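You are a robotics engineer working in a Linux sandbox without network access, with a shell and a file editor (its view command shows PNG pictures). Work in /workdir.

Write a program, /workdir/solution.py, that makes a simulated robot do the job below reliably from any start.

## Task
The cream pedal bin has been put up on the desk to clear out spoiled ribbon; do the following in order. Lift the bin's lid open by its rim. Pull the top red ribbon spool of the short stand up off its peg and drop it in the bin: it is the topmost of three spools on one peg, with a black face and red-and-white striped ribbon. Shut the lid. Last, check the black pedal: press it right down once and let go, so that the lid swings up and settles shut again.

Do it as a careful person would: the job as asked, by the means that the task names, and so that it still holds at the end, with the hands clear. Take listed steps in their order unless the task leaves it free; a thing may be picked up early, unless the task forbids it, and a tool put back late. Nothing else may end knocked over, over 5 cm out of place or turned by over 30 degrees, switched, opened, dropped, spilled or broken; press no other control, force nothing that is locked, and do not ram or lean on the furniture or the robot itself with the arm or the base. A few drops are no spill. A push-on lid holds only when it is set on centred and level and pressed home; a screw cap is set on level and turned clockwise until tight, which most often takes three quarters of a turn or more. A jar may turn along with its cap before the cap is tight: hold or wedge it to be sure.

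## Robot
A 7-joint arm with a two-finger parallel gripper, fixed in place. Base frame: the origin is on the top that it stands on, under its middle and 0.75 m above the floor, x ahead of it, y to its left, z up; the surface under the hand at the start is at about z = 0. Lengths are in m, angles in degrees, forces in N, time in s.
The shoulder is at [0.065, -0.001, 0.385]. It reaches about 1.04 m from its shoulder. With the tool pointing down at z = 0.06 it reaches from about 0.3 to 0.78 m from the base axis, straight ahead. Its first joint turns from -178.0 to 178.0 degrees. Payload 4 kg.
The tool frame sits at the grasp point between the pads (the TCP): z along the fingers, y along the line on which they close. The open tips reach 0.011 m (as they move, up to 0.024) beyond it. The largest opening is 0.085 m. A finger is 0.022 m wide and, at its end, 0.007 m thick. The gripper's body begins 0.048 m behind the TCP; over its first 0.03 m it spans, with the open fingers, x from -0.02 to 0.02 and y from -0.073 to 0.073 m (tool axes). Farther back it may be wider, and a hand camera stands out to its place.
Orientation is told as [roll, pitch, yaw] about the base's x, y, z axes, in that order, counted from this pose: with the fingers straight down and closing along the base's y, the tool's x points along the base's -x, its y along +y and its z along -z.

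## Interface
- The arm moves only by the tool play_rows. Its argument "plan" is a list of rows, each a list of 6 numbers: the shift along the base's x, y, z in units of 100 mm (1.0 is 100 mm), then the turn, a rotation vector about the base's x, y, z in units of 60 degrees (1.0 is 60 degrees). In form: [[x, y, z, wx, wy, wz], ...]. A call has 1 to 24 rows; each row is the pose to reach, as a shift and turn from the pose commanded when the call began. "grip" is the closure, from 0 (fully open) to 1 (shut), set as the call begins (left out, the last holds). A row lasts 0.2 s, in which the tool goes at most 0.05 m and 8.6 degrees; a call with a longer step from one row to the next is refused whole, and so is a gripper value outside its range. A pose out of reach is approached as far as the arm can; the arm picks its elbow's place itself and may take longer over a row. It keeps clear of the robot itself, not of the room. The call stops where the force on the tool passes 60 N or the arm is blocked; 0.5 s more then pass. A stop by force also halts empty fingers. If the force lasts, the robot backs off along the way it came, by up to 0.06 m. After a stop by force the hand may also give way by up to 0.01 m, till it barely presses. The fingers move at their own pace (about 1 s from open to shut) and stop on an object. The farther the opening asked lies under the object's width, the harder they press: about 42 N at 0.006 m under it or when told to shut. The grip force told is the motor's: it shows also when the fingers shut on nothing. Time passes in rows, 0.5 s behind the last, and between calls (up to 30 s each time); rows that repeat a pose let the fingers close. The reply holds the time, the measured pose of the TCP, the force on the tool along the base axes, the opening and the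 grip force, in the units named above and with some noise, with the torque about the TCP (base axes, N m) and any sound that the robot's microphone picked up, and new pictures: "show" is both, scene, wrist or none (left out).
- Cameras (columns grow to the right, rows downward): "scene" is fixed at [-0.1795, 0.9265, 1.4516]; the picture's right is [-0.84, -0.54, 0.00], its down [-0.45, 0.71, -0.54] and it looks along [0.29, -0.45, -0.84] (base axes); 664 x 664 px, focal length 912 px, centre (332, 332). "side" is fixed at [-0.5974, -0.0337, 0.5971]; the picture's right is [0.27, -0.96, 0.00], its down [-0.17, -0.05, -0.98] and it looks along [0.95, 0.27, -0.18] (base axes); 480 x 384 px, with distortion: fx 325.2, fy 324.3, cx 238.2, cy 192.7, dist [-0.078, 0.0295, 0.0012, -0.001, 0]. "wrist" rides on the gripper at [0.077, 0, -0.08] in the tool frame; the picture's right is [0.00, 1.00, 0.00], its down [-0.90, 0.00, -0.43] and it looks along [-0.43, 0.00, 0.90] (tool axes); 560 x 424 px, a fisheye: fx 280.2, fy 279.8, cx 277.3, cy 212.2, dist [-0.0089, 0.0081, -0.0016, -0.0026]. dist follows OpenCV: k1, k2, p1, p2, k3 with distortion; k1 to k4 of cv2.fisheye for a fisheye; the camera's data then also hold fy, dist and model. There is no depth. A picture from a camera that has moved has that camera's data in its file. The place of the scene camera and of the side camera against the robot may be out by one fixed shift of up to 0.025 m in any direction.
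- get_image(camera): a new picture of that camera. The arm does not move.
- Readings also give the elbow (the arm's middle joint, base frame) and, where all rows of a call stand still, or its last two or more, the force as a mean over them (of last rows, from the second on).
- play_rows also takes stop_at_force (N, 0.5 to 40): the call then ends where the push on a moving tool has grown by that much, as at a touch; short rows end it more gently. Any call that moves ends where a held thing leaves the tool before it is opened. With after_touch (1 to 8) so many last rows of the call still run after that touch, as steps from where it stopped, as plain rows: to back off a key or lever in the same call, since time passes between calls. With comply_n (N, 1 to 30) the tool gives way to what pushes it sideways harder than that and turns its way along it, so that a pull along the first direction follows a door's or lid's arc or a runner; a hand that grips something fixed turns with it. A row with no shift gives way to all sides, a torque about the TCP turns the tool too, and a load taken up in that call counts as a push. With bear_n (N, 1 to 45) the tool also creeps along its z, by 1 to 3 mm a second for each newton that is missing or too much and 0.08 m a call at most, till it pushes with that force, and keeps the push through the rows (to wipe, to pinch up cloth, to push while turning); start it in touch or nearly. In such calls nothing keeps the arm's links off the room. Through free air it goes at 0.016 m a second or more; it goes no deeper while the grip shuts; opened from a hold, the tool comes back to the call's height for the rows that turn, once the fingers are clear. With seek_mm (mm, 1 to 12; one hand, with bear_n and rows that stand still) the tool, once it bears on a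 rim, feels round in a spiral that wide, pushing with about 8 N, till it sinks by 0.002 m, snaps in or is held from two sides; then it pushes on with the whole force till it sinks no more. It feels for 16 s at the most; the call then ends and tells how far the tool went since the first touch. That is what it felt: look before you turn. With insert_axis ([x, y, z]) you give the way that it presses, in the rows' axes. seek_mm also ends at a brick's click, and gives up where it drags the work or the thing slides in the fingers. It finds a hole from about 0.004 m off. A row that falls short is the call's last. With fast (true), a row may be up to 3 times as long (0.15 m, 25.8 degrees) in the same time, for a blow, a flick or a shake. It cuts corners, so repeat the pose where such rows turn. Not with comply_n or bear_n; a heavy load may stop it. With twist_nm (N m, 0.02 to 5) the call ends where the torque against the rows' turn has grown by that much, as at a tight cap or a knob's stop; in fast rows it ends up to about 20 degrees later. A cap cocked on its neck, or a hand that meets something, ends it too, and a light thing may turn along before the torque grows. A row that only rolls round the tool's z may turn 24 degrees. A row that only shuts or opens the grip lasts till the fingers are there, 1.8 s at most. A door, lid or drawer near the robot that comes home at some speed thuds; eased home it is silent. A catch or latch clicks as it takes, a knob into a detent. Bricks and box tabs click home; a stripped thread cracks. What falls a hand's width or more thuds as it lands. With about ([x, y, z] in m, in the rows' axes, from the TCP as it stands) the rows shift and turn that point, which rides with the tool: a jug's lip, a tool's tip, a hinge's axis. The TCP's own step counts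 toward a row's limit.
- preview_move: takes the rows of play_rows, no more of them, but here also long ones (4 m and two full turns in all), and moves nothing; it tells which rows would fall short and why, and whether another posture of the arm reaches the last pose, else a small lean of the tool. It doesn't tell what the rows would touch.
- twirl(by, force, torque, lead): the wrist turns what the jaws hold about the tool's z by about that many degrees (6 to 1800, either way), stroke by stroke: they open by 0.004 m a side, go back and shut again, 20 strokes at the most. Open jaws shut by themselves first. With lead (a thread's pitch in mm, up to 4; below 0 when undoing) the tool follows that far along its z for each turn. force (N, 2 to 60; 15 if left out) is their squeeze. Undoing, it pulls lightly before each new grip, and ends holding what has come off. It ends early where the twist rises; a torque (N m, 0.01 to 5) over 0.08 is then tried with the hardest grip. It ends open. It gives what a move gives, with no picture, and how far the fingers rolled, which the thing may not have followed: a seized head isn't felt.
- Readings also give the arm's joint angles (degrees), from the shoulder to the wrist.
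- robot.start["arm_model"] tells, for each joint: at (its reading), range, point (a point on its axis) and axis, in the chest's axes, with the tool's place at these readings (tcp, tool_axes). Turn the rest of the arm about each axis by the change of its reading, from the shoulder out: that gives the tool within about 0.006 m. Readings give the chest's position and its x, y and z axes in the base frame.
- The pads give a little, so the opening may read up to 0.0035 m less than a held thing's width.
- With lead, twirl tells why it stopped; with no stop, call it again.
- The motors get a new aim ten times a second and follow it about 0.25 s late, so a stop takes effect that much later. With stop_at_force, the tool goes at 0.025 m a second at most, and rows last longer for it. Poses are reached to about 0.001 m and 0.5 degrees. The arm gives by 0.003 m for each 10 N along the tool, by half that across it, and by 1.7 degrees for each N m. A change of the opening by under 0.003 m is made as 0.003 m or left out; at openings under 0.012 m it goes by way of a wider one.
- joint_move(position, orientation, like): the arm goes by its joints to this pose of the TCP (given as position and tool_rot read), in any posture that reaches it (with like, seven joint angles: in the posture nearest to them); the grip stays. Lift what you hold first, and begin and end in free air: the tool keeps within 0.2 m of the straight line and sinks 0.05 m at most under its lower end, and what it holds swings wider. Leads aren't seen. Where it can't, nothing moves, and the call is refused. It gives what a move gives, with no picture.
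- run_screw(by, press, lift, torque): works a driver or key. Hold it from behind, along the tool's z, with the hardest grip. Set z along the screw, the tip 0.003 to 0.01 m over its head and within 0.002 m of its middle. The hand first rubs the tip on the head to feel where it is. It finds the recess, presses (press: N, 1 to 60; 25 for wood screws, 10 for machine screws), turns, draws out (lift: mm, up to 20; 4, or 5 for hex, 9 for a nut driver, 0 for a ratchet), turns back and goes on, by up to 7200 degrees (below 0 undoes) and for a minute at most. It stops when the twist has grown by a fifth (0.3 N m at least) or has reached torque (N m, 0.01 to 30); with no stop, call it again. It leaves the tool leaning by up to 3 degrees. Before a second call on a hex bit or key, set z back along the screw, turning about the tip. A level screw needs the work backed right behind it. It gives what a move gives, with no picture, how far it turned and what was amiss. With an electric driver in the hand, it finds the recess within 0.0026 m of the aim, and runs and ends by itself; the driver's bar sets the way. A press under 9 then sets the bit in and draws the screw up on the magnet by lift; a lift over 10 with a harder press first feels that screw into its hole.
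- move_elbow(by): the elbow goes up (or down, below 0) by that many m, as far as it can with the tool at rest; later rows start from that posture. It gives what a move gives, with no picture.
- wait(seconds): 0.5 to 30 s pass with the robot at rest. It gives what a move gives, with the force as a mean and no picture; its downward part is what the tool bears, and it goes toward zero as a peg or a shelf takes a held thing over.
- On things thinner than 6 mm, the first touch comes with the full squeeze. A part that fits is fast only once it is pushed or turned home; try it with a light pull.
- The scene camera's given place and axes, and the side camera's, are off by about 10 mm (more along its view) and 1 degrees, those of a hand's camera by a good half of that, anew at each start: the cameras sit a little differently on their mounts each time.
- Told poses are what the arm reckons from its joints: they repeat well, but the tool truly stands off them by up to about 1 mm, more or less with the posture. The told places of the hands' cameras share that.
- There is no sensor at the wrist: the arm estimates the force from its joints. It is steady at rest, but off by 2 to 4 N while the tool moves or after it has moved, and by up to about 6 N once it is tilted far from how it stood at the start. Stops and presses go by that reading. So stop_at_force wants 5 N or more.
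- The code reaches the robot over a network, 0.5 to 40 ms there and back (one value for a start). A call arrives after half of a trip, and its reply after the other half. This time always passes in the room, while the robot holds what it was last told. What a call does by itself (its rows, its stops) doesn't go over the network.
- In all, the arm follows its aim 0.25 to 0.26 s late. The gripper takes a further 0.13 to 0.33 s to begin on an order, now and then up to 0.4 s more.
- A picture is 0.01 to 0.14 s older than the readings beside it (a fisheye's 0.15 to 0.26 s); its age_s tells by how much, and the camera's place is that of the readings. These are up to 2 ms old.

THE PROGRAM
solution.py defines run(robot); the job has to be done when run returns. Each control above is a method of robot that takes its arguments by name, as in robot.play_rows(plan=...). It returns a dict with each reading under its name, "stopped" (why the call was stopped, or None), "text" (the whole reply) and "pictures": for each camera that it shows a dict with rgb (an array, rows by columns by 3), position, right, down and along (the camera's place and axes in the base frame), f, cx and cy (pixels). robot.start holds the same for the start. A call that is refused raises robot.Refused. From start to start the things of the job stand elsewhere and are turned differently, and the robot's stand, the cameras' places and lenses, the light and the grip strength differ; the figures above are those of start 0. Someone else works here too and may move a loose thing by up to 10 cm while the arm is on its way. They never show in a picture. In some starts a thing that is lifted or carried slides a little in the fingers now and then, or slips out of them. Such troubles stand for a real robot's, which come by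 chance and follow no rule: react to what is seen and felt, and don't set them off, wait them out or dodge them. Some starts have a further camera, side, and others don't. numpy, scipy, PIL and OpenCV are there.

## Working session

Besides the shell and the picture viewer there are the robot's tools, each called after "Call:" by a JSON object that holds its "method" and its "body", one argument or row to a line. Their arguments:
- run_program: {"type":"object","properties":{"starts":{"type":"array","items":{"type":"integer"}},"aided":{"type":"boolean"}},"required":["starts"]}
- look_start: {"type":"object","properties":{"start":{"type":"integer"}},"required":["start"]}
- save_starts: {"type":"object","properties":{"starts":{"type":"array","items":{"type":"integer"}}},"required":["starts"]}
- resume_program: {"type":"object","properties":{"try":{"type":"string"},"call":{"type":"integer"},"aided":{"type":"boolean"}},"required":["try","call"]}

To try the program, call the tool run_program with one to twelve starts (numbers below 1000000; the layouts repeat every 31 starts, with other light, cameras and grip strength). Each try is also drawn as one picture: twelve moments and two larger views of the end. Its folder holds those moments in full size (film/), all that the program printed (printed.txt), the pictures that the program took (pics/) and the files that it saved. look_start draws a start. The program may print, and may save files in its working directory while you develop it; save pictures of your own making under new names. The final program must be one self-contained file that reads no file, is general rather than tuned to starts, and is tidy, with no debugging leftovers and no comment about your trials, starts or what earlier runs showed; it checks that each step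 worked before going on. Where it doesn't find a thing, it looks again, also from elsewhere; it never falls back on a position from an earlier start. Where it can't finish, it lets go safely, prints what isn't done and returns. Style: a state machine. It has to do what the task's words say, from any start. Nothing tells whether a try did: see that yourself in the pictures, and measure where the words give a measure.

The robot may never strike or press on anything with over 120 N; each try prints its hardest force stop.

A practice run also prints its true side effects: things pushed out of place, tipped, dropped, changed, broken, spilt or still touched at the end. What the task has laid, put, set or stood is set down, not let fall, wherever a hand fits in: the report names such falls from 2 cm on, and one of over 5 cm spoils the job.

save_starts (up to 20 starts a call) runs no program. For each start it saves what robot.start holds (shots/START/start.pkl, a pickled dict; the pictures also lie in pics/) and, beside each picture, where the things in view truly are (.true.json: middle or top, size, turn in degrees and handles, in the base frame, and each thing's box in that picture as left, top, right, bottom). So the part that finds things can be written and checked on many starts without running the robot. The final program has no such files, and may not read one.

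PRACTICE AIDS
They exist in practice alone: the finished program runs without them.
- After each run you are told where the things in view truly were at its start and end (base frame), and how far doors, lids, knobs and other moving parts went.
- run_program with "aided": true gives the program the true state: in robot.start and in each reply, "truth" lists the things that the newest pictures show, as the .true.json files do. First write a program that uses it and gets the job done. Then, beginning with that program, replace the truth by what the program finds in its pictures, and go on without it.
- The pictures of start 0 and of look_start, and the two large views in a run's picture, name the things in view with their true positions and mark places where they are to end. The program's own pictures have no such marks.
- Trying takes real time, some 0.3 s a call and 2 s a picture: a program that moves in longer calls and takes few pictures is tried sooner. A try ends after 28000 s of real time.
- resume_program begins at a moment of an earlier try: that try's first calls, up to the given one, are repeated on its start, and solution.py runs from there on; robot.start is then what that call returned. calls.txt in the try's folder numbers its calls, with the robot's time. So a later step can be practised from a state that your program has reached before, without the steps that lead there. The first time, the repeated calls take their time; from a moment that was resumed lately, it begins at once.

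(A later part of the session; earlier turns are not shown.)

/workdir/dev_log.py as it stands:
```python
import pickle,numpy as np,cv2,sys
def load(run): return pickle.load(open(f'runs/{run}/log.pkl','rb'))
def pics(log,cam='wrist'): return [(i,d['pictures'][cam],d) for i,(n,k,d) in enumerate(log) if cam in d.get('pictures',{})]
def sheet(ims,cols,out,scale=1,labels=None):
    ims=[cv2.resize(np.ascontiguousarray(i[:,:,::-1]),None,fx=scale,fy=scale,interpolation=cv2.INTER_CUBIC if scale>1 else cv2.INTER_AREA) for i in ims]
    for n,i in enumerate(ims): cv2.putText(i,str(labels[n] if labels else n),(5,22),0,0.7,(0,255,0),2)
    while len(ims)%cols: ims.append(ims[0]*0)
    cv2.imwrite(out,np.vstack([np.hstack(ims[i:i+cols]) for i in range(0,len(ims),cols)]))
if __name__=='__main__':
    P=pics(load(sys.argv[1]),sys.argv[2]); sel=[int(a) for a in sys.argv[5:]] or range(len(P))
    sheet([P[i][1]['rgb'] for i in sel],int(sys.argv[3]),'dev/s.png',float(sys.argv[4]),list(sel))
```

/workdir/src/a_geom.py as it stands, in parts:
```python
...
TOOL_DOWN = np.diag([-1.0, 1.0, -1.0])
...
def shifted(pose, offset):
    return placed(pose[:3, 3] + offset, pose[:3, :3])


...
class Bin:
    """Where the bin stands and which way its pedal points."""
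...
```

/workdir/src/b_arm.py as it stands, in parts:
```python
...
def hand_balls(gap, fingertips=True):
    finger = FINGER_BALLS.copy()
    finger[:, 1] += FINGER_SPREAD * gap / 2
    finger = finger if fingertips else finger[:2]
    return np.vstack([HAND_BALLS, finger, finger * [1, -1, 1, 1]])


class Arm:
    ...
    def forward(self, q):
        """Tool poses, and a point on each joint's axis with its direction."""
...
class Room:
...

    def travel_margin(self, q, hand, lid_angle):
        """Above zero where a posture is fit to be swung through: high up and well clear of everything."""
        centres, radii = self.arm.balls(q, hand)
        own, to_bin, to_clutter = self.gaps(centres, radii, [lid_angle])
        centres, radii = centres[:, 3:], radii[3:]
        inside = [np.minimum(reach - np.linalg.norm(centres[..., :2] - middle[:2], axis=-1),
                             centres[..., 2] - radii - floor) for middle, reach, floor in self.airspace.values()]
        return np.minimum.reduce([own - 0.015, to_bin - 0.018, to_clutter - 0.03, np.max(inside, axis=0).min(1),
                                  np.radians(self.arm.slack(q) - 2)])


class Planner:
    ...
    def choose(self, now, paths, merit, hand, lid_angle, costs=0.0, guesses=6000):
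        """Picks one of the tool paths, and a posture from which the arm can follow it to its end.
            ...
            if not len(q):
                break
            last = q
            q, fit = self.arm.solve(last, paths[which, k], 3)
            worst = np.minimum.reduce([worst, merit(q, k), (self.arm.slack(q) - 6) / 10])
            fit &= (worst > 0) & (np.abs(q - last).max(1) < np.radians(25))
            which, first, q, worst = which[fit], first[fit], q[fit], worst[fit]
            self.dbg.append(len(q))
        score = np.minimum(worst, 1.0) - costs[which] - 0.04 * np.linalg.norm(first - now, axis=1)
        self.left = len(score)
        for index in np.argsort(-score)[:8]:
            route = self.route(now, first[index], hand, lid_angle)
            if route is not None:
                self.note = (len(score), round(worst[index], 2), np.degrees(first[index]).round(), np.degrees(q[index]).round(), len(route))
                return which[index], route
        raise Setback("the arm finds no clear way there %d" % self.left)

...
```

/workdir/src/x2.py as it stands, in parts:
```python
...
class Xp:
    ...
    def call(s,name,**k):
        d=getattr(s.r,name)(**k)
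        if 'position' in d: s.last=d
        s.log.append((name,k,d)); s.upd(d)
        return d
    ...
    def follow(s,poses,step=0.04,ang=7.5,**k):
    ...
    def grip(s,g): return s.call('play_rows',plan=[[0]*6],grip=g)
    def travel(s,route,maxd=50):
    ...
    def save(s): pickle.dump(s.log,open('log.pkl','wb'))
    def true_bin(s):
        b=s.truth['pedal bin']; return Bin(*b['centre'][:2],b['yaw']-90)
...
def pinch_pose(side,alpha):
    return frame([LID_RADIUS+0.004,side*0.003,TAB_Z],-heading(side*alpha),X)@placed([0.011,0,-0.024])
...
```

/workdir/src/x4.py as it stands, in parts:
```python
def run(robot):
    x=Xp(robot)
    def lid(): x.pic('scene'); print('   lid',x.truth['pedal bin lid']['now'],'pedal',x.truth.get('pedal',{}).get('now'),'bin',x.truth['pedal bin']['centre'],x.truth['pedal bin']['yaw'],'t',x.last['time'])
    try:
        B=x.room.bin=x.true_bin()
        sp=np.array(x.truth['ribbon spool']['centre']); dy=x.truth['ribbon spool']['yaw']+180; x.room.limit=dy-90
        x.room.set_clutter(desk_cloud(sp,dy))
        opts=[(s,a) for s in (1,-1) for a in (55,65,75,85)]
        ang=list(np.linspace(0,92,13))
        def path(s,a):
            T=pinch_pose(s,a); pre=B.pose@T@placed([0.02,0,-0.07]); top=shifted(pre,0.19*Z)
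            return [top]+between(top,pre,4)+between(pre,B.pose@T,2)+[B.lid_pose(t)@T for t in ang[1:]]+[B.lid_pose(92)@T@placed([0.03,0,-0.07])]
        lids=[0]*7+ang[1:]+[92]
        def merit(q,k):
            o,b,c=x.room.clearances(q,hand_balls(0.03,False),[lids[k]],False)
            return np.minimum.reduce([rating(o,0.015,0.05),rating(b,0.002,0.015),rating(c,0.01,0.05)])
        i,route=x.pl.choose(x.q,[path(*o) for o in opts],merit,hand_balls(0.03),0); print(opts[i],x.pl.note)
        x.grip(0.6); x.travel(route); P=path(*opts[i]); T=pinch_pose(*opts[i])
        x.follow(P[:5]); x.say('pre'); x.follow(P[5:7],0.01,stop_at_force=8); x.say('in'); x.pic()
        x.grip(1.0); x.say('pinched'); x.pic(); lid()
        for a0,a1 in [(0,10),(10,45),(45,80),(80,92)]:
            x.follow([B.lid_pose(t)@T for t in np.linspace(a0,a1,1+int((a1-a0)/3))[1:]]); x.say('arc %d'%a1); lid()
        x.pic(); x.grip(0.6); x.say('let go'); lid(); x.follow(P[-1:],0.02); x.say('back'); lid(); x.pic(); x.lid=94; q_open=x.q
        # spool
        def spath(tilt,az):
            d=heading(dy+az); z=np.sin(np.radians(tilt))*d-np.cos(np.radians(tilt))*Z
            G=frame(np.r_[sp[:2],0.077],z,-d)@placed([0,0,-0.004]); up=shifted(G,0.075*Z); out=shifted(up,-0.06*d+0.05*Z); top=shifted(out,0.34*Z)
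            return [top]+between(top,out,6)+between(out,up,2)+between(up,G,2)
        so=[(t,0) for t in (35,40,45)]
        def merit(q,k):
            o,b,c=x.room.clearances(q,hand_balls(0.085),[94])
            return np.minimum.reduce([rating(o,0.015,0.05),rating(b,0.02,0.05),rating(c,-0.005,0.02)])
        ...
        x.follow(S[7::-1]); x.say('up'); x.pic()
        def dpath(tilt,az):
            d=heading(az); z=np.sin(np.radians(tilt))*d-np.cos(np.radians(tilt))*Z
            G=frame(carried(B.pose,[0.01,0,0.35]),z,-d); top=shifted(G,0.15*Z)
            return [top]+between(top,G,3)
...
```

View /workdir/start0/pics/000_scene.png

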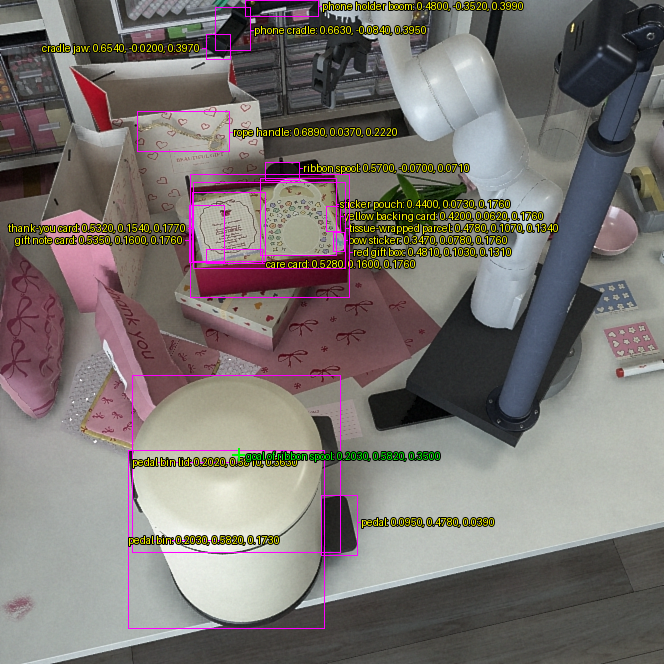

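```bash
cd /workdir; sed -i "s/; x.room.limit=dy-90/; x.room.airspace['bin']=(B.centre,0.52,0.24); x.room.airspace['spool']=(sp,0.17,0.44)/" src/x4.py; cat src/a_geom.py src/b_arm.py src/c_ways.py src/x2.py src/x4.py > solution.py; time python3 dev_fake.py 0 2>&1 | cut -c1-220 | grep -v "lid -0\|lid 0" | head -60
```

```text
===== 0
(1, 85) (24, np.float64(0.63), array([ 27.,  17.,  -2., 124.,  98., -96.,  51.]), array([  36.,   55.,   -4.,   24.,   97.,  -97., -102.]), 2)
pre t 18.0 p [0.1459, 0.3963, 0.354] F [0, 0, 0] M [0, 0, 0] gap 0.034 0 q [28, 48, -2, 130, 100, -89, 88] stop None {}
in t 20.1 p [0.1174, 0.4632, 0.354] F [0, 0, 0] M [0, 0, 0] gap 0.034 0 q [37, 48, -6, 127, 89, -85, 86] stop None {}
pinched t 20.8 p [0.1174, 0.4632, 0.354] F [0, 0, 0] M [0, 0, 0] gap 0.0 0 q [37, 48, -6, 127, 89, -85, 86] stop None {}
arc 10 t 21.9 p [0.121, 0.4668, 0.4008] F [0, 0, 0] M [0, 0, 0] gap 0.0 0 q [36, 40, -7, 127, 89, -84, 66] stop None {}
arc 45 t 24.6 p [0.1769, 0.5206, 0.5435] F [0, 0, 0] M [0, 0, 0] gap 0.0 0 q [37, 26, -7, 103, 93, -84, -6] stop None {}
arc 80 t 27.3 p [0.2814, 0.6217, 0.6158] F [0, 0, 0] M [0, 0, 0] gap 0.0 0 q [40, 41, -4, 59, 97, -88, -69] stop None {}
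arc 92 t 28.6 p [0.3221, 0.6609, 0.6187] F [0, 0, 0] M [0, 0, 0] gap 0.0 0 q [42, 53, -3, 36, 98, -91, -93] stop None {}
let go t 29.3 p [0.3221, 0.6609, 0.6187] F [0, 0, 0] M [0, 0, 0] gap 0.034 0 q [42, 53, -3, 36, 98, -91, -93] stop None {}
back t 30.6 p [0.3695, 0.6135, 0.6547] F [0, 0, 0] M [0, 0, 0] gap 0.034 0 q [36, 55, -4, 24, 97, -97, -102] stop None {}
(35, 0) (2213, np.float64(0.78), array([-23.,  14.,  17.,  75., 141., -88.,  85.]), array([-28.,  54.,  -1., 109.,  98., -33., 149.]), 2)
above t 45.7 p [0.5684, -0.0716, 0.1552] F [0, 0, 0] M [0, 0, 0] gap 0.085 0 q [-25, 43, 4, 110, 109, -38, 135] stop None {}
down t 47.8 p [0.5684, -0.0716, 0.0803] F [0, 0, 0] M [0, 0, 0] gap 0.085 0 q [-28, 54, -1, 109, 98, -33, 149] stop None {}
held t 48.5 p [0.5684, -0.0716, 0.0803] F [0, 0, 0] M [0, 0, 0] gap 0.0 0 q [-28, 54, -1, 109, 98, -33, 149] stop None {}
lifted t 51.0 p [0.5683, -0.0717, 0.1553] F [0, 0, 0] M [0, 0, 0] gap 0.0 0 q [-25, 43, 3, 110, 109, -38, 134] stop None {}
{'name': 'ribbon spool', 'centre': [0.57, -0.07, 0.071], 'size': [0.068, 0.068, 0.025], 'yaw': -135.0, 'tilt': 0, 'foot_top_z': [0.059, 0.084], 'box': [265, 162, 299, 180]}
up t 54.3 p [0.526, -0.114, 0.5453] F [0, 0, 0] M [0, 0, 0] gap 0.0 0 q [-23, 14, 16, 75, 141, -88, 84] stop None {}
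(10, 60) (402, np.float64(1.1), array([ 60.,  41., -55.,  42.,  40.,  99., 146.]), array([ 53.,  44., -54.,  69.,  42.,  75., 136.]), 3)
carried t 66.8 p [0.1958, 0.5751, 0.5] F [0, 0, 0] M [0, 0, 0] gap 0.0 0 q [60, 41, -55, 42, 40, 99, 146] stop None {}
dropped t 69.4 p [0.1958, 0.575, 0.35] F [0, 0, 0] M [0, 0, 0] gap 0.085 0 q [53, 44, -54, 69, 42, 75, 136] stop None {}

{'name': 'ribbon spool', 'centre': [0.57, -0.07, 0.071], 'size': [0.068, 0.068, 0.025], 'yaw': -135.0, 'tilt': 0, 'foot_top_z': [0.059, 0.084], 'box': [265, 162, 299, 180]}
(1, 85) (51, np.float64(0.67), array([  39.,   55.,   11.,   25.,   84., -101., -102.]), array([  44.,   17.,   19.,  124.,   97., -103.,   52.]), 2)
pinched t 89.2 p [0.3288, 0.6674, 0.618] F [0, 0, 0] M [0, 0, 0] gap 0.0 0 q [45, 55, 11, 32, 85, -95, -97] stop None {}
arc 80 t 90.5 p [0.2814, 0.6217, 0.6158] F [0, 0, 0] M [0, 0, 0] gap 0.0 0 q [48, 41, 12, 60, 88, -95, -69] stop None {}
arc 45 t 93.2 p [0.1769, 0.5207, 0.5435] F [0, 0, 0] M [0, 0, 0] gap 0.0 0 q [51, 26, 13, 104, 89, -92, -5] stop None {}
arc 10 t 95.9 p [0.121, 0.4667, 0.4008] F [0, 0, 0] M [0, 0, 0] gap 0.0 0 q [50, 39, 11, 127, 87, -96, 66] stop None {}
arc 1 t 97.0 p [0.1175, 0.4633, 0.3588] F [0, 0, 0] M [0, 0, 0] gap 0.0 0 q [49, 47, 11, 128, 86, -98, 83] stop None {}
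let go t 97.7 p [0.1175, 0.4633, 0.3588] F [0, 0, 0] M [0, 0, 0] gap 0.034 0 q [49, 47, 11, 128, 86, -98, 83] stop None {}
(30, 60, 40) (29, np.float64(0.2), array([ 25., -22.,  -5., 113., 149., -81.,  53.]), array([ 43.,  72., -48., 128., 145.,  41.,  60.]), 1)
over pedal t 110.6 p [0.0922, 0.4606, 0.1068] F [0, 0, 0] M [0, 0, 0] gap 0.0 0 q [43, 58, -50, 130, 136, 32, 61] stop None {}
near t 111.9 p [0.0923, 0.4606, 0.0708] F [0, 0, 0] M [0, 0, 0] gap 0.0 0 q [43, 66, -49, 130, 142, 38, 59] stop None {}
press 0 t 112.6 p [0.0922, 0.4606, 0.0678] F [0, 0, 0] M [0, 0, 0] gap 0.0 0 q [43, 66, -49, 129, 142, 38, 59] stop None {}
press 1 t 113.3 p [0.0923, 0.4606, 0.0647] F [0, 0, 0] M [0, 0, 0] gap 0.0 0 q [43, 67, -48, 129, 142, 38, 59] stop None {}
press 2 t 114.0 p [0.0922, 0.4606, 0.0618] F [0, 0, 0] M [0, 0, 0] gap 0.0 0 q [43, 67, -48, 129, 143, 39, 59] stop None {}
press 3 t 114.7 p [0.0923, 0.4606, 0.0588] F [0, 0, 0] M [0, 0, 0] gap 0.0 0 q [43, 68, -48, 129, 143, 39, 59] stop None {}
press 4 t 115.4 p [0.0922, 0.4606, 0.0558] F [0, 0, 0] M [0, 0, 0] gap 0.0 0 q [43, 68, -48, 129, 144, 39, 59] stop None {}
press 5 t 116.1 p [0.0922, 0.4606, 0.0528] F [0, 0, 0] M [0, 0, 0] gap 0.0 0 q [43, 69, -48, 129, 144, 40, 59] stop None {}
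press 6 t 116.8 p [0.0923, 0.4606, 0.0498] F [0, 0, 0] M [0, 0, 0] gap 0.0 0 q [43, 70, -48, 129, 145, 40, 59] stop None {}
press 7 t 117.5 p [0.0922, 0.4606, 0.0467] F [0, 0, 0] M [0, 0, 0] gap 0.0 0 q [43, 70, -48, 129, 145, 40, 59] stop None {}
press 8 t 118.2 p [0.0923, 0.4606, 0.0438] F [0, 0, 0] M [0, 0, 0] gap 0.0 0 q [43, 71, -48, 129, 145, 41, 59] stop None {}
press 9 t 118.9 p [0.0922, 0.4606, 0.0408] F [0, 0, 0] M [0, 0, 0] gap 0.0 0 q [43, 71, -47, 128, 146, 41, 59] stop None {}
press 10 t 119.6 p [0.0923, 0.4606, 0.0378] F [0, 0, 0] M [0, 0, 0] gap 0.0 0 q [43, 72, -47, 128, 146, 41, 59] stop None {}
press 11 t 120.3 p [0.0922, 0.4606, 0.0348] F [0, 0, 0] M [0, 0, 0] gap 0.0 0 q [43, 72, -47, 128, 147, 41, 59] stop None {}
press 12 t 121.0 p [0.0923, 0.4606, 0.0318] F [0, 0, 0] M [0, 0, 0] gap 0.0 0 q [43, 73, -47, 128, 147, 42, 59] stop None {}
press 13 t 121.7 p [0.0922, 0.4606, 0.0288] F [0, 0, 0] M [0, 0, 0] gap 0.0 0 q [43, 73, -47, 128, 147, 42, 59] stop None {}
released t 123.0 p [0.0923, 0.4606, 0.1067] F [0, 0, 0] M [0, 0, 0] gap 0.0 0 q [43, 58, -50, 130, 136, 32, 61] stop None {}






real	0m4.932s
user	0m4.907s
sys	0m0.147s
```

Call:
{"method": "run_program", "body": {
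  "starts": [0],
  "aided": true
}}

```text
start 0: the program crashed; ended at 74 s after 47 calls; force stops 0; side effects: ribbon spool is still touched; picture: runs/008_start0/film.png
truly, at the start (base frame, m): pedal bin lid middle [0.202, 0.581, 0.363], turned to -0.0 degrees (shut 0.0, open 94.0); ribbon spool middle [0.57, -0.07, 0.071], turned -135.0 degrees; pedal bin middle [0.203, 0.582, 0.173], turned -46.0 degrees; pedal middle [0.095, 0.478, 0.039], turned to -0.0 degrees (shut 0.0, open 6.0); cradle jaw middle [0.654, -0.02, 0.397], slid to -0.0 (shut 0.0, open 0.022); bow sticker middle [0.347, 0.078, 0.176], turned -135.0 degrees; yellow backing card middle [0.42, 0.062, 0.176], turned -135.0 degrees; sticker pouch middle [0.44, 0.073, 0.176], turned -135.0 degrees; phone cradle middle [0.663, -0.084, 0.395], turned to 17.0 degrees (shut -90.0, open 90.0); thank-you card middle [0.532, 0.154, 0.177], turned -135.0 degrees; care card middle [0.528, 0.16, 0.176], turned -135.0 degrees; gift note card middle [0.535, 0.16, 0.176], turned -135.0 degrees; tissue-wrapped parcel middle [0.478, 0.107, 0.134], turned -140.0 degrees; red gift box middle [0.481, 0.103, 0.131], turned -140.0 degrees; phone holder boom middle [0.48, -0.352, 0.399], turned to 0.0 degrees (shut 0.0, open 75.0); rope handle middle [0.689, 0.037, 0.222], turned to -0.0 degrees (shut 0.0, open 178.0)
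truly, at the end (base frame, m): pedal bin lid middle [0.309, 0.685, 0.474], turned to 94.0 degrees (shut 0.0, open 94.0); ribbon spool middle [0.175, 0.201, 1.276], turned -48.0 degrees; pedal bin middle [0.203, 0.582, 0.173], turned -46.0 degrees; pedal middle [0.095, 0.478, 0.039], turned to -0.0 degrees (shut 0.0, open 6.0)
truly, parts that move: pedal bin lid turns from 0 (shut) to 94 (open) degrees: -0 at the start, -0 to 94 on the way, 94 at the end; pedal turns from 0 (shut) to 6 (open) degrees: -0 at the start, -0 to -0 on the way, -0 at the end; cradle jaw slides from 0 (shut) to 22 (open) mm: -0 at the start, -0 to -0 on the way, -0 at the end; phone cradle turns from -90 (shut) to 90 (open) degrees: 17 at the start, 17 to 17 on the way, 17 at the end; phone holder boom turns from 0 (shut) to 75 (open) degrees: 0 at the start, 0 to 0 on the way, 0 at the end; rope handle turns from 0 (shut) to 178 (open) degrees: -0 at the start, -0 to -0 on the way, -0 at the end; ribbon handle turns from 0 (shut) to 178 (open) degrees: -0 at the start, -0 to -0 on the way, -0 at the end; top right drawer of the white chest slides from 0 (shut) to 204 (open) mm: 0 at the start, 0 to 0 on the way, 0 at the end
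0.1, 2.0, 0.4] M [-0.32, -0.19, 0.46] gap 0.034 0.1 q [36, 56, -2, 25, 96, -98, -101] stop None {}
   lid 94.0 pedal -0.0 bin [0.203, 0.582, 0.173] -46.0 t 37.2
(35, 0) (2228, np.float64(0.78), array([-22.,  14.,  18.,  75., 141., -88.,  85.]), array([-27.,  54.,   0., 109.,  98., -34., 150.]), 2)
above t 56.5 p [0.5687, -0.072, 0.1547] F [0.0, 1.3, -0.6] M [-0.33, -0.22, 0.01] gap 0.0851 0.0 q [-24, 44, 5, 110, 109, -39, 135] stop None {}
down t 60.0 p [0.5685, -0.0712, 0.0796] F [0.8, 1.8, 0.8] M [-0.52, 0.1, 0.1] gap 0.0851 0.1 q [-27, 54, 0, 109, 98, -33, 149] stop None {}
held t 62.0 p [0.5686, -0.0713, 0.0811] F [2.1, 1.4, 0.4] M [-0.44, 0.19, 0.14] gap 0.068 41.7 q [-27, 54, 0, 109, 98, -34, 149] stop None {}
lifted t 64.5 p [0.5683, -0.0714, 0.1556] F [1.8, 1.6, -0.5] M [-0.45, 0.27, 0.24] gap 0.068 41.7 q [-24, 44, 4, 110, 109, -38, 134] stop None {}
{'name': 'ribbon spool', 'centre': [0.689, 0.075, 0.043], 'size': [0.068, 0.068, 0.023], 'yaw': -135.0, 'tilt': 0, 'foot_top_z': [0.031, 0.054]}
up t 67.8 p [0.5262, -0.1136, 0.5448] F [2.2, 0.4, -0.5] M [-0.16, 0.16, 0.33] gap 0.0676 40.9 q [-24, 14, 16, 75, 141, -88, 85] stop None {}
(10, 60) (403, np.float64(1.1), array([ 60.,  41., -55.,  42.,  40.,  99., 146.]), array([ 53.,  44., -54.,  69.,  42.,  75., 136.]), 3)
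Traceback (most recent call last):
  File "solution.py", line 543, in run
    x.travel(route); x.say('carried'); x.pic(); D=dpath(*do[j]); x.follow(D); x.grip(0); x.say('dropped'); print(x.last['text']); x.pic(); x.follow(D[:1]); x.pic(); lid(); print(x.truth['ribbon spool'])
    ~~~~~~~~^^^^^^^
  File "solution.py", line 470, in travel
    s.call('joint_move',position=T[:3,3].tolist(),orientation=Rotation.from_matrix(T[:3,:3]@TOOL_DOWN).as_euler('xyz',degrees=True).tolist(),like=np.degrees(q).tolist())
    ~~~~~~^^^^^^^^^^^^^^^^^^^^^^^^^^^^^^^^^^^^^^^^^^^^^^^^^^^^^^^^^^^^^^^^^^^^^^^^^^^^^^^^^^^^^^^^^^^^^^^^^^^^^^^^^^^^^^^^^^^^^^^^^^^^^^^^^^^^^^^^^^^^^^^^^^^^^^^^^^^^^^^
  File "solution.py", line 443, in call
    d=getattr(s.r,name)(**k)
Refused: it found no way there; nothing moved
```

View /workdir/runs/008_start0/film.png

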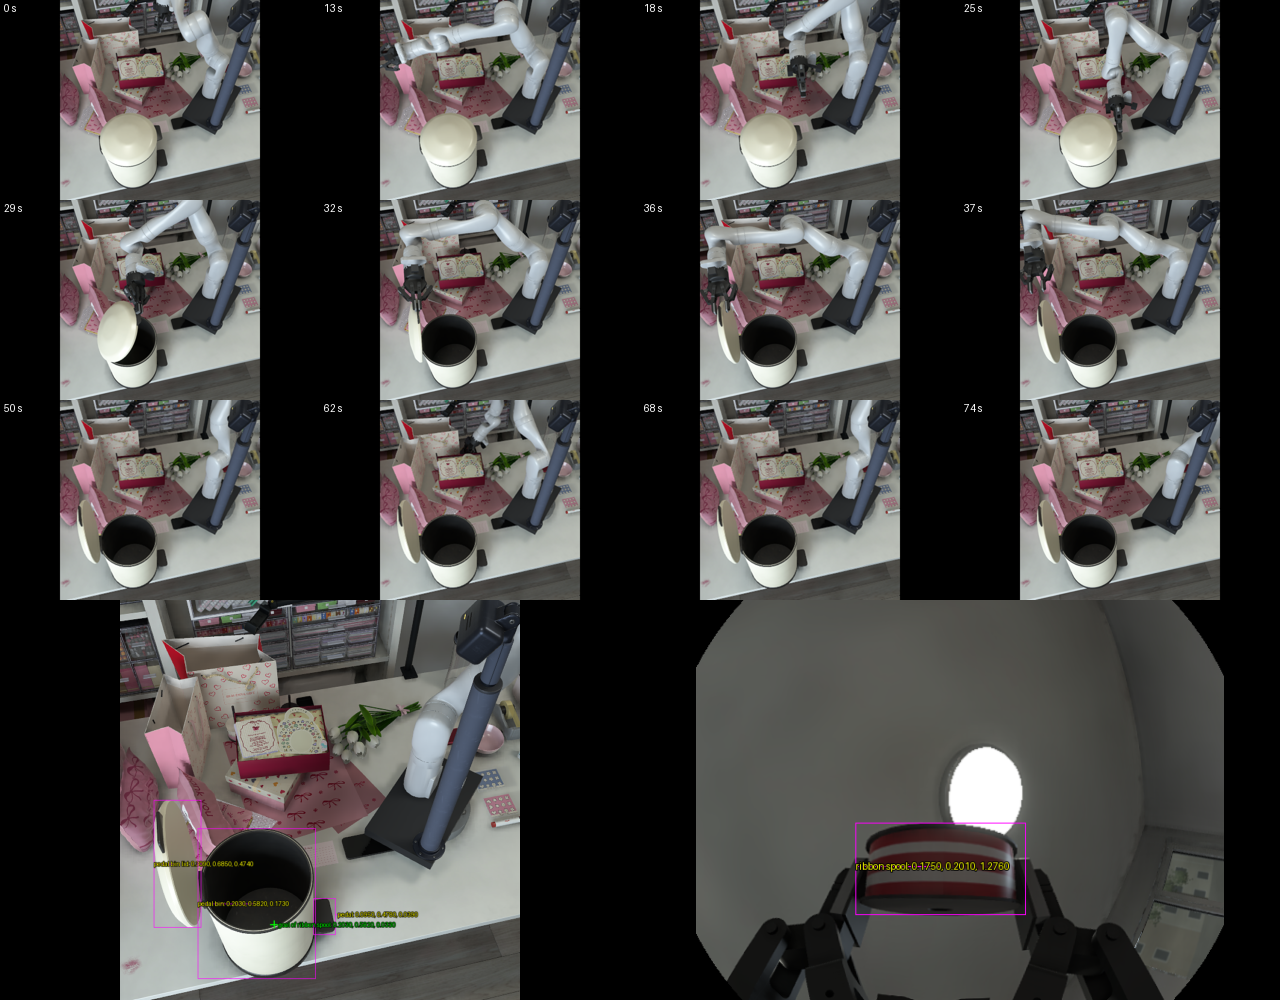

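```bash
cd /workdir; cat runs/008_start0/calls.txt | tail -12 | cut -c1-300; python3 -c "
from dev_log import *
L=load('008_start0')
for n,k,d in L[-6:]: print(n,k if n=='joint_move' else '',d.get('joint angles'),d.get('position'))
print(len(pics(L)))
"; python3 dev_log.py 008_start0 wrist 3 0.8 5 6 7 8 9 10
```

```text
35 56.5 s play_rows
36 56.5 s get_image
37 60.0 s play_rows
38 60.0 s get_image
39 62.0 s play_rows
40 62.0 s get_image
41 64.5 s play_rows
42 64.5 s get_image
43 67.8 s play_rows
44 67.8 s get_image
45 71.8 s joint_move
46 74.5 s joint_move
play_rows  [-24.5, 43.5, 4.1, 109.9, 109.1, -38.4, 134.3] [0.5683, -0.0714, 0.1556]
get_image  None None
play_rows  [-23.6, 14.2, 16.0, 75.1, 141.4, -87.8, 84.8] [0.5262, -0.1136, 0.5448]
get_image  None None
joint_move {'position': [0.38919156404456057, 0.06461418023354334, 1.03912988118418], 'orientation': [-94.23496255263576, -2.4064465949911304, 114.11544240799542], 'like': [-4.231126341567942, -20.782860339008298, 12.098796768047652, 61.16983136895771, 131.52565970391694, -58.47547970809076, 120.17630949213864]} [-5.2, -20.7, 11.9, 61.3, 130.6, -58.6, 120.8] [0.3892, 0.0644, 1.0394]
joint_move {'position': [0.16787636364124126, 0.19858817611593083, 1.2692345886897556], 'orientation': [-140.42146966728188, -14.662181414250888, 156.4560110259193], 'like': [9.016133213572688, -24.07415430213037, -10.062082939466341, 54.14454629403263, 109.41512315924774, -17.993553353475903, 110.42302354174213]} [7.2, -24.1, -10.0, 53.8, 107.8, -19.1, 110.7] [0.1677, 0.1988, 1.2693]
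11
```

```bash
cd /workdir; sed -i 's/- 0.04 \* np.linalg.norm(first - now, axis=1)/- 0.15 * np.linalg.norm(first - now, axis=1)/' src/b_arm.py
python3 - <<'E'
s=open('src/x4.py').read()
a=s.index("        x.grip(0.6); x.travel(route); P=path(*opts[i]); T=pinch_pose(*opts[i])\n        x.follow(P[:5])")
b=s.index("        def dpath")
s=s[:s.index("        i,route=x.pl.choose(x.q,[path(*o) for o in opts]")]+"        x.lid=94\n"+s[b:]
s=s.replace("B=x.room.bin=x.true_bin()","x.call('wait',seconds=0.5); B=x.room.bin=Bin(0.203,0.582,-136)").replace("sp=np.array(x.truth['ribbon spool']['centre']); dy=x.truth['ribbon spool']['yaw']+180","sp=np.array([0.57,-0.07,0.07]); dy=45")
open('src/x5.py','w').write(s)
E
cat src/a_geom.py src/b_arm.py src/c_ways.py src/x2.py src/x5.py > solution.py; grep -n "^4[0-4]" runs/008_start0/calls.txt
```

```text
40:40 62.0 s get_image
41:41 64.5 s play_rows
42:42 64.5 s get_image
43:43 67.8 s play_rows
44:44 67.8 s get_image
```

Call:
{"method": "resume_program", "body": {
  "try": "008_start0",
  "call": 43,
  "aided": true
}}

```text
start 0: the program crashed; ended at 73 s after 3 calls; force stops 0; side effects: ribbon spool is still touched; picture: runs/009_start0/film.png
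truly, at the start (base frame, m): pedal bin lid middle [0.202, 0.581, 0.363], turned to -0.0 degrees (shut 0.0, open 94.0); ribbon spool middle [0.57, -0.07, 0.071], turned -135.0 degrees; pedal bin middle [0.203, 0.582, 0.173], turned -46.0 degrees; pedal middle [0.095, 0.478, 0.039], turned to -0.0 degrees (shut 0.0, open 6.0); cradle jaw middle [0.654, -0.02, 0.397], slid to -0.0 (shut 0.0, open 0.022); bow sticker middle [0.347, 0.078, 0.176], turned -135.0 degrees; yellow backing card middle [0.42, 0.062, 0.176], turned -135.0 degrees; sticker pouch middle [0.44, 0.073, 0.176], turned -135.0 degrees; phone cradle middle [0.663, -0.084, 0.395], turned to 17.0 degrees (shut -90.0, open 90.0); thank-you card middle [0.532, 0.154, 0.177], turned -135.0 degrees; care card middle [0.528, 0.16, 0.176], turned -135.0 degrees; gift note card middle [0.535, 0.16, 0.176], turned -135.0 degrees; tissue-wrapped parcel middle [0.478, 0.107, 0.134], turned -140.0 degrees; red gift box middle [0.481, 0.103, 0.131], turned -140.0 degrees; phone holder boom middle [0.48, -0.352, 0.399], turned to 0.0 degrees (shut 0.0, open 75.0); rope handle middle [0.689, 0.037, 0.222], turned to -0.0 degrees (shut 0.0, open 178.0)
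truly, at the end (base frame, m): pedal bin lid middle [0.309, 0.685, 0.474], turned to 94.0 degrees (shut 0.0, open 94.0); ribbon spool middle [0.688, 0.021, 0.913], turned -123.0 degrees; pedal bin middle [0.203, 0.582, 0.173], turned -46.0 degrees; pedal middle [0.095, 0.478, 0.039], turned to -0.0 degrees (shut 0.0, open 6.0); hardback journal middle [0.83, -0.316, 0.814], turned -135.0 degrees; sealed stock carton middle [0.973, -0.208, 0.785], turned -133.0 degrees; hardback journal middle [0.813, -0.334, 0.804], turned -135.0 degrees; hardback journal middle [0.796, -0.352, 0.812], turned -135.0 degrees; hardback journal middle [0.777, -0.369, 0.806], turned -135.0 degrees; hardback journal middle [0.76, -0.387, 0.806], turned -135.0 degrees; sealed stock carton middle [0.973, -0.208, 1.135], turned -134.0 degrees
truly, parts that move: pedal bin lid turns from 0 (shut) to 94 (open) degrees: -0 at the start, -0 to 94 on the way, 94 at the end; pedal turns from 0 (shut) to 6 (open) degrees: -0 at the start, -0 to -0 on the way, -0 at the end; cradle jaw slides from 0 (shut) to 22 (open) mm: -0 at the start, -0 to -0 on the way, -0 at the end; phone cradle turns from -90 (shut) to 90 (open) degrees: 17 at the start, 17 to 17 on the way, 17 at the end; phone holder boom turns from 0 (shut) to 75 (open) degrees: 0 at the start, 0 to 0 on the way, 0 at the end; rope handle turns from 0 (shut) to 178 (open) degrees: -0 at the start, -0 to -0 on the way, -0 at the end; ribbon handle turns from 0 (shut) to 178 (open) degrees: -0 at the start, -0 to -0 on the way, -0 at the end; top right drawer of the white chest slides from 0 (shut) to 204 (open) mm: 0 at the start, 0 to 0 on the way, 0 at the end
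(10, 40) (383, np.float64(1.09), array([ 67.,  39., -39.,  39.,  32., 100., 130.]), array([ 61.,  41., -39.,  67.,  33.,  75., 121.]), 2)
Traceback (most recent call last):
  File "solution.py", line 523, in run
    x.travel(route); x.say('carried'); x.pic(); D=dpath(*do[j]); x.follow(D); x.grip(0); x.say('dropped'); print(x.last['text']); x.pic(); x.follow(D[:1]); x.pic(); lid(); print(x.truth['ribbon spool'])
    ~~~~~~~~^^^^^^^
  File "solution.py", line 470, in travel
    s.call('joint_move',position=T[:3,3].tolist(),orientation=Rotation.from_matrix(T[:3,:3]@TOOL_DOWN).as_euler('xyz',degrees=True).tolist(),like=np.degrees(q).tolist())
    ~~~~~~^^^^^^^^^^^^^^^^^^^^^^^^^^^^^^^^^^^^^^^^^^^^^^^^^^^^^^^^^^^^^^^^^^^^^^^^^^^^^^^^^^^^^^^^^^^^^^^^^^^^^^^^^^^^^^^^^^^^^^^^^^^^^^^^^^^^^^^^^^^^^^^^^^^^^^^^^^^^^^^
  File "solution.py", line 443, in call
    d=getattr(s.r,name)(**k)
Refused: it found no way there; nothing moved
```

```bash
cd /workdir; cat > src/x6.py <<'E'
def run(robot):
    import time
    x=Xp(robot); x.room.airspace={'robot':(np.zeros(2),0.8,0.5)}
    rng=np.random.default_rng(1); hand=hand_balls(0.085)
    def jm(q):
        T=x.arm.forward(q[None])[0][0]
        x.call('joint_move',position=T[:3,3].tolist(),orientation=Rotation.from_matrix(T[:3,:3]@TOOL_DOWN).as_euler('xyz',degrees=True).tolist(),like=np.degrees(q).tolist())
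    x.follow([shifted(x.pose,0.1*Z)])
    try:
      for n in range(110):
        q0=x.q
        for t in range(5000):
            q=q0+np.radians(rng.uniform(-1,1,7)*[20,20,30,25,45,60,50])
            if not(20<np.degrees(q[0])<85 and -30<np.degrees(q[1])<50 and abs(np.degrees(q[5]))<70 and 40<np.degrees(q[3])<115): continue
            P=np.linspace(q0,q,10); T=x.arm.forward(P)[0]
            if x.room.travel_margin(P,hand,0)[1:].min()>0 and T[-1,1,3]>0.05 and T[:,2,3].max()<1.1: break
        else: print('stuck'); break
        t0=time.time()
        try: jm(q); r='ok  err '+str(np.degrees(x.q-q).round().astype(int))
        except robot.Refused as e: r='REFUSED '+str(e)[:20]
        T=x.arm.forward(np.linspace(q0,q,10))[0][:,:3,3]
        print(np.degrees(q0).round().astype(int),np.degrees(q).round().astype(int),r,'sink %.3f'%(min(T[0,2],T[-1,2])-T[:,2].min()))
    finally: x.save()
E
cat src/a_geom.py src/b_arm.py src/c_ways.py src/x2.py src/x6.py > solution.py
```

```text
(no output)
```

Call:
{"method": "run_program", "body": {
  "starts": [0]
}}

```text
start 0: the program ran to its end; ended at 274 s after 111 calls; force stops 0; side effects: none; picture: runs/010_start0/film.png
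truly, at the start (base frame, m): pedal bin lid middle [0.202, 0.581, 0.363], turned to -0.0 degrees (shut 0.0, open 94.0); ribbon spool middle [0.57, -0.07, 0.071], turned -135.0 degrees; pedal bin middle [0.203, 0.582, 0.173], turned -46.0 degrees; pedal middle [0.095, 0.478, 0.039], turned to -0.0 degrees (shut 0.0, open 6.0); cradle jaw middle [0.654, -0.02, 0.397], slid to -0.0 (shut 0.0, open 0.022); bow sticker middle [0.347, 0.078, 0.176], turned -135.0 degrees; yellow backing card middle [0.42, 0.062, 0.176], turned -135.0 degrees; sticker pouch middle [0.44, 0.073, 0.176], turned -135.0 degrees; phone cradle middle [0.663, -0.084, 0.395], turned to 17.0 degrees (shut -90.0, open 90.0); thank-you card middle [0.532, 0.154, 0.177], turned -135.0 degrees; care card middle [0.528, 0.16, 0.176], turned -135.0 degrees; gift note card middle [0.535, 0.16, 0.176], turned -135.0 degrees; tissue-wrapped parcel middle [0.478, 0.107, 0.134], turned -140.0 degrees; red gift box middle [0.481, 0.103, 0.131], turned -140.0 degrees; phone holder boom middle [0.48, -0.352, 0.399], turned to 0.0 degrees (shut 0.0, open 75.0); rope handle middle [0.689, 0.037, 0.222], turned to -0.0 degrees (shut 0.0, open 178.0)
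truly, at the end (base frame, m): pedal bin lid middle [0.202, 0.581, 0.363], turned to -0.0 degrees (shut 0.0, open 94.0); ribbon spool middle [0.57, -0.07, 0.071], turned -135.0 degrees; pedal bin middle [0.203, 0.582, 0.173], turned -46.0 degrees; pedal middle [0.095, 0.478, 0.039], turned to -0.0 degrees (shut 0.0, open 6.0)
truly, parts that move: pedal bin lid turns from 0 (shut) to 94 (open) degrees: -0 at the start, -0 to -0 on the way, -0 at the end; pedal turns from 0 (shut) to 6 (open) degrees: -0 at the start, -0 to -0 on the way, -0 at the end; cradle jaw slides from 0 (shut) to 22 (open) mm: -0 at the start, -0 to -0 on the way, -0 at the end; phone cradle turns from -90 (shut) to 90 (open) degrees: 17 at the start, 17 to 17 on the way, 17 at the end; phone holder boom turns from 0 (shut) to 75 (open) degrees: 0 at the start, 0 to 0 on the way, 0 at the end; rope handle turns from 0 (shut) to 178 (open) degrees: -0 at the start, -0 to -0 on the way, -0 at the end; top second drawer of the white chest slides from 0 (shut) to 204 (open) mm: 0 at the start, 0 to 0 on the way, 0 at the end; top left drawer of the white chest slides from 0 (shut) to 204 (open) mm: 0 at the start, 0 to 0 on the way, 0 at the end
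k  err [ 1  0  2  0 -1  0  0] sink 0.000
[  22   14  -32   66  -52  -45 -165] [  40   16  -43   66  -77  -65 -154] ok  err [0 0 0 0 0 0 0] sink 0.000
[  39   16  -43   66  -77  -65 -154] [  37   15  -49   67  -46  -62 -122] ok  err [0 0 1 0 0 0 0] sink 0.000
[  37   14  -48   67  -46  -62 -122] [  40   12  -44   69  -35  -57 -142] ok  err [ 0  0 -1  0  0  0  0] sink 0.000
[  39   12  -44   69  -35  -57 -141] [  24   -8  -30   82  -66  -48 -127] ok  err [-2  0 -2  0  0  1  0] sink 0.000
[  22   -8  -31   82  -66  -48 -127] [  39    3  -17   85  -43  -52 -151] ok  err [-9  0 -9  0  1  0  0] sink 0.000
[  30    3  -27   85  -42  -52 -151] [  22   -9  -31   86  -23    4 -112] ok  err [-2  0 -2  0 -4  0  4] sink 0.000
[  20  -10  -33   86  -27    4 -108] [  30   -4  -35  104  -44  -13 -110] ok  err [ 0  0  0  0  1  0 -1] sink 0.000
[  30   -4  -35  104  -43  -13 -111] [  20    3  -41   86  -38   32 -160] ok  err [8 0 8 0 0 1 0] sink 0.000
[  28    3  -32   86  -38   33 -160] [  43   23  -12   69  -10   43 -111] ok  err [ 0  0 -1  0  1  0 -1] sink 0.000
[  42   23  -13   69  -10   43 -112] [  57   21  -28   50   32   48 -161] ok  err [ 1  0  2  0 -1 -1  0] sink 0.000
[  58   21  -26   51   30   47 -160] [  50    8   -3   60   37   -4 -126] ok  err [-3  0 -4  0 -4  0  4] sink 0.000
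[  47    8   -7   60   34   -4 -121] [  33    9   19   52   30   49 -142] ok  err [0 0 0 0 0 0 0] sink 0.000
[  32    9   18   53   30   49 -142] [  34   -2    4   58   63   32 -140] ok  err [8 0 7 0 1 0 0] sink 0.000
[  42   -3   12   58   64   32 -140] [  25    8   -8   53   43   35 -160] ok  err [2 0 3 0 0 0 0] sink 0.000
[  27    8   -5   53   43   35 -160] [  25   -3    0   44    8   50 -167] ok  err [-4  0 -4  0 -1  0  0] sink 0.000
[  21   -3   -4   44    7   50 -166] [  40    6   25   50   29   23 -164] REFUSED it found no way ther sink 0.000
[  21   -3   -4   44    7   50 -166] [  33    0  -22   50   42   52 -132] ok  err [1 0 1 0 0 0 0] sink 0.000
[  34    0  -21   50   42   53 -132] [  49   18    3   51   43   63 -105] ok  err [0 0 0 0 0 0 0] sink 0.000
[  49   18    2   52   43   63 -105] [  41    5   24   59   25    8 -126] ok  err [-3  0 -3  0  4  0 -4] sink 0.000
[  38    5   20   59   30    7 -129] [ 40  20  39  54  54  22 -88] ok  err [-1  0 -1  0  1  0  0] sink 0.000
[ 39  20  38  54  55  22 -88] [ 54   1  15  60  31  25 -85] ok  err [-2  0 -1  0 -1  0  1] sink 0.000
[ 53   2  13  59  30  25 -84] [ 42  -5  -4  50  19  58 -65] ok  err [ 1  0  1  1  0 -1  0] sink 0.000
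```

```bash
cd /workdir; grep -c ok runs/010_start0/printed.txt; grep REF runs/010_start0/printed.txt; python3 - <<'E'
import re
for l in open('/workdir/runs/010_start0/printed.txt'):
    m=re.findall(r'\[([^\]]*)\]',l)
    if len(m)==3:
        e=[int(a) for a in m[2].split()]
        if max(map(abs,e))>6: print(l.strip())
E
```

```text
102
[  69   -9    7   57   41   39 -136] [  83  -14   20   75   10    3 -121] REFUSED it found no way ther sink 0.001
[  47   22   27   68   49   41 -107] [  60   40   46   66   78   69 -105] REFUSED it found no way ther sink 0.012
[  38   -8    1   83    3   -7 -155] [  47   -1   14   97  -25  -63 -162] REFUSED it found no way ther sink 0.000
[  31    5  -22   63   21   29 -111] [ 30   8  -1  72 -12  -6 -71] REFUSED it found no way ther sink 0.000
[  28  -22    4   76  -24   57 -150] [  35  -10  -24   95    5    2 -145] REFUSED it found no way ther sink 0.000
[  52   10  -10   73 -107  -14 -117] [  33   12   -9   82 -149   32 -121] REFUSED it found no way ther sink 0.013
[  37    1    0   84 -127    5 -135] [  46    9  -28  106 -154   49 -135] REFUSED it found no way ther sink 0.000
[  21   -3   -4   44    7   50 -166] [  40    6   25   50   29   23 -164] REFUSED it found no way ther sink 0.000
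[  57   18   -8   51   21   60 -136] [ 71   4  14  48   1  41 -87] ok  err [-6  0 -7  0  2  0 -1] sink 0.000
[  58    2    0   79  116   28 -145] [ 70  -1  15  65 153   1 -97] ok  err [-15   1 -15  -1   0   0  -1] sink 0.000
[  35    0   -4   66  124   -6 -107] [  36   18  -22   48  116   -4 -119] ok  err [ 4 -1  7  0 -5 -2  2] sink 0.000
[ 29  14 -50  72  56  68 -79] [  42   -1  -28   68   88   27 -125] ok  err [-7  0 -7  0 -1  0  0] sink 0.000
[  22    4  -13   81   46   11 -126] [  41   -1   -3   86    8   21 -171] ok  err [-14   0 -13   0   0   0   0] sink 0.000
[  47   -9    0  108  -19  -21 -145] [  38  -16    3   87  -27    1 -112] ok  err [ 0  0  0  0  6  0 -7] sink 0.000
[  38  -16    3   87  -21    1 -118] [  38    2   17  101  -54    2 -165] ok  err [-4  0 -5  0 -7  0  8] sink 0.000
[  34    2   13  101  -61    1 -157] [  36   -1  -16   88  -92  -37 -109] ok  err [14  0 14  0  0  0  0] sink 0.000
[  37    1    0   84 -127    5 -135] [  56    1   19  108 -165   -4 -143] ok  err [-18   1 -18   0  11   0 -10] sink 0.000
[  39    8   -5   78 -120  -28 -116] [  50    2    3   78 -146  -37 -126] ok  err [-11   0 -12   0   1   0  -1] sink 0.000
[  22   -8  -31   82  -66  -48 -127] [  39    3  -17   85  -43  -52 -151] ok  err [-9  0 -9  0  1  0  0] sink 0.000
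[  30   -4  -35  104  -43  -13 -111] [  20    3  -41   86  -38   32 -160] ok  err [8 0 8 0 0 1 0] sink 0.000
[  32    9   18   53   30   49 -142] [  34   -2    4   58   63   32 -140] ok  err [8 0 7 0 1 0 0] sink 0.000
```

```bash
cd /workdir; python3 - <<'E'
s=open('src/x2.py').read()
a=s.index("    def travel"); b=s.index("    def pic")
s=s[:a]+'''    def jm(s,q):
        T=s.arm.forward(q[None])[0][0]
        try: s.call('joint_move',position=T[:3,3].tolist(),orientation=Rotation.from_matrix(T[:3,:3]@TOOL_DOWN).as_euler('xyz',degrees=True).tolist(),like=np.degrees(q).tolist()); return True
        except s.r.Refused: print('   refused',np.degrees(s.q).round(),np.degrees(q).round()); return False
    def travel(s,route,maxd=50):
        a=s.q
        for b in route:
            done=0; n=int(np.ceil(np.degrees(abs(b-a).max())/maxd))
            while done<0.999:
                for k in (1,1,0.7,0.4,0.2):
                    to=min(1,done+k/n)
                    if s.jm(a+(b-a)*to): break
                else: s.follow(s.arm.forward((a+(b-a)*to)[None])[0])
                done=to
            a=b
'''+s[b:]
open('src/x2.py','w').write(s)
E
cat src/a_geom.py src/b_arm.py src/c_ways.py src/x2.py src/x5.py > solution.py
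```

```text
(no output)
```

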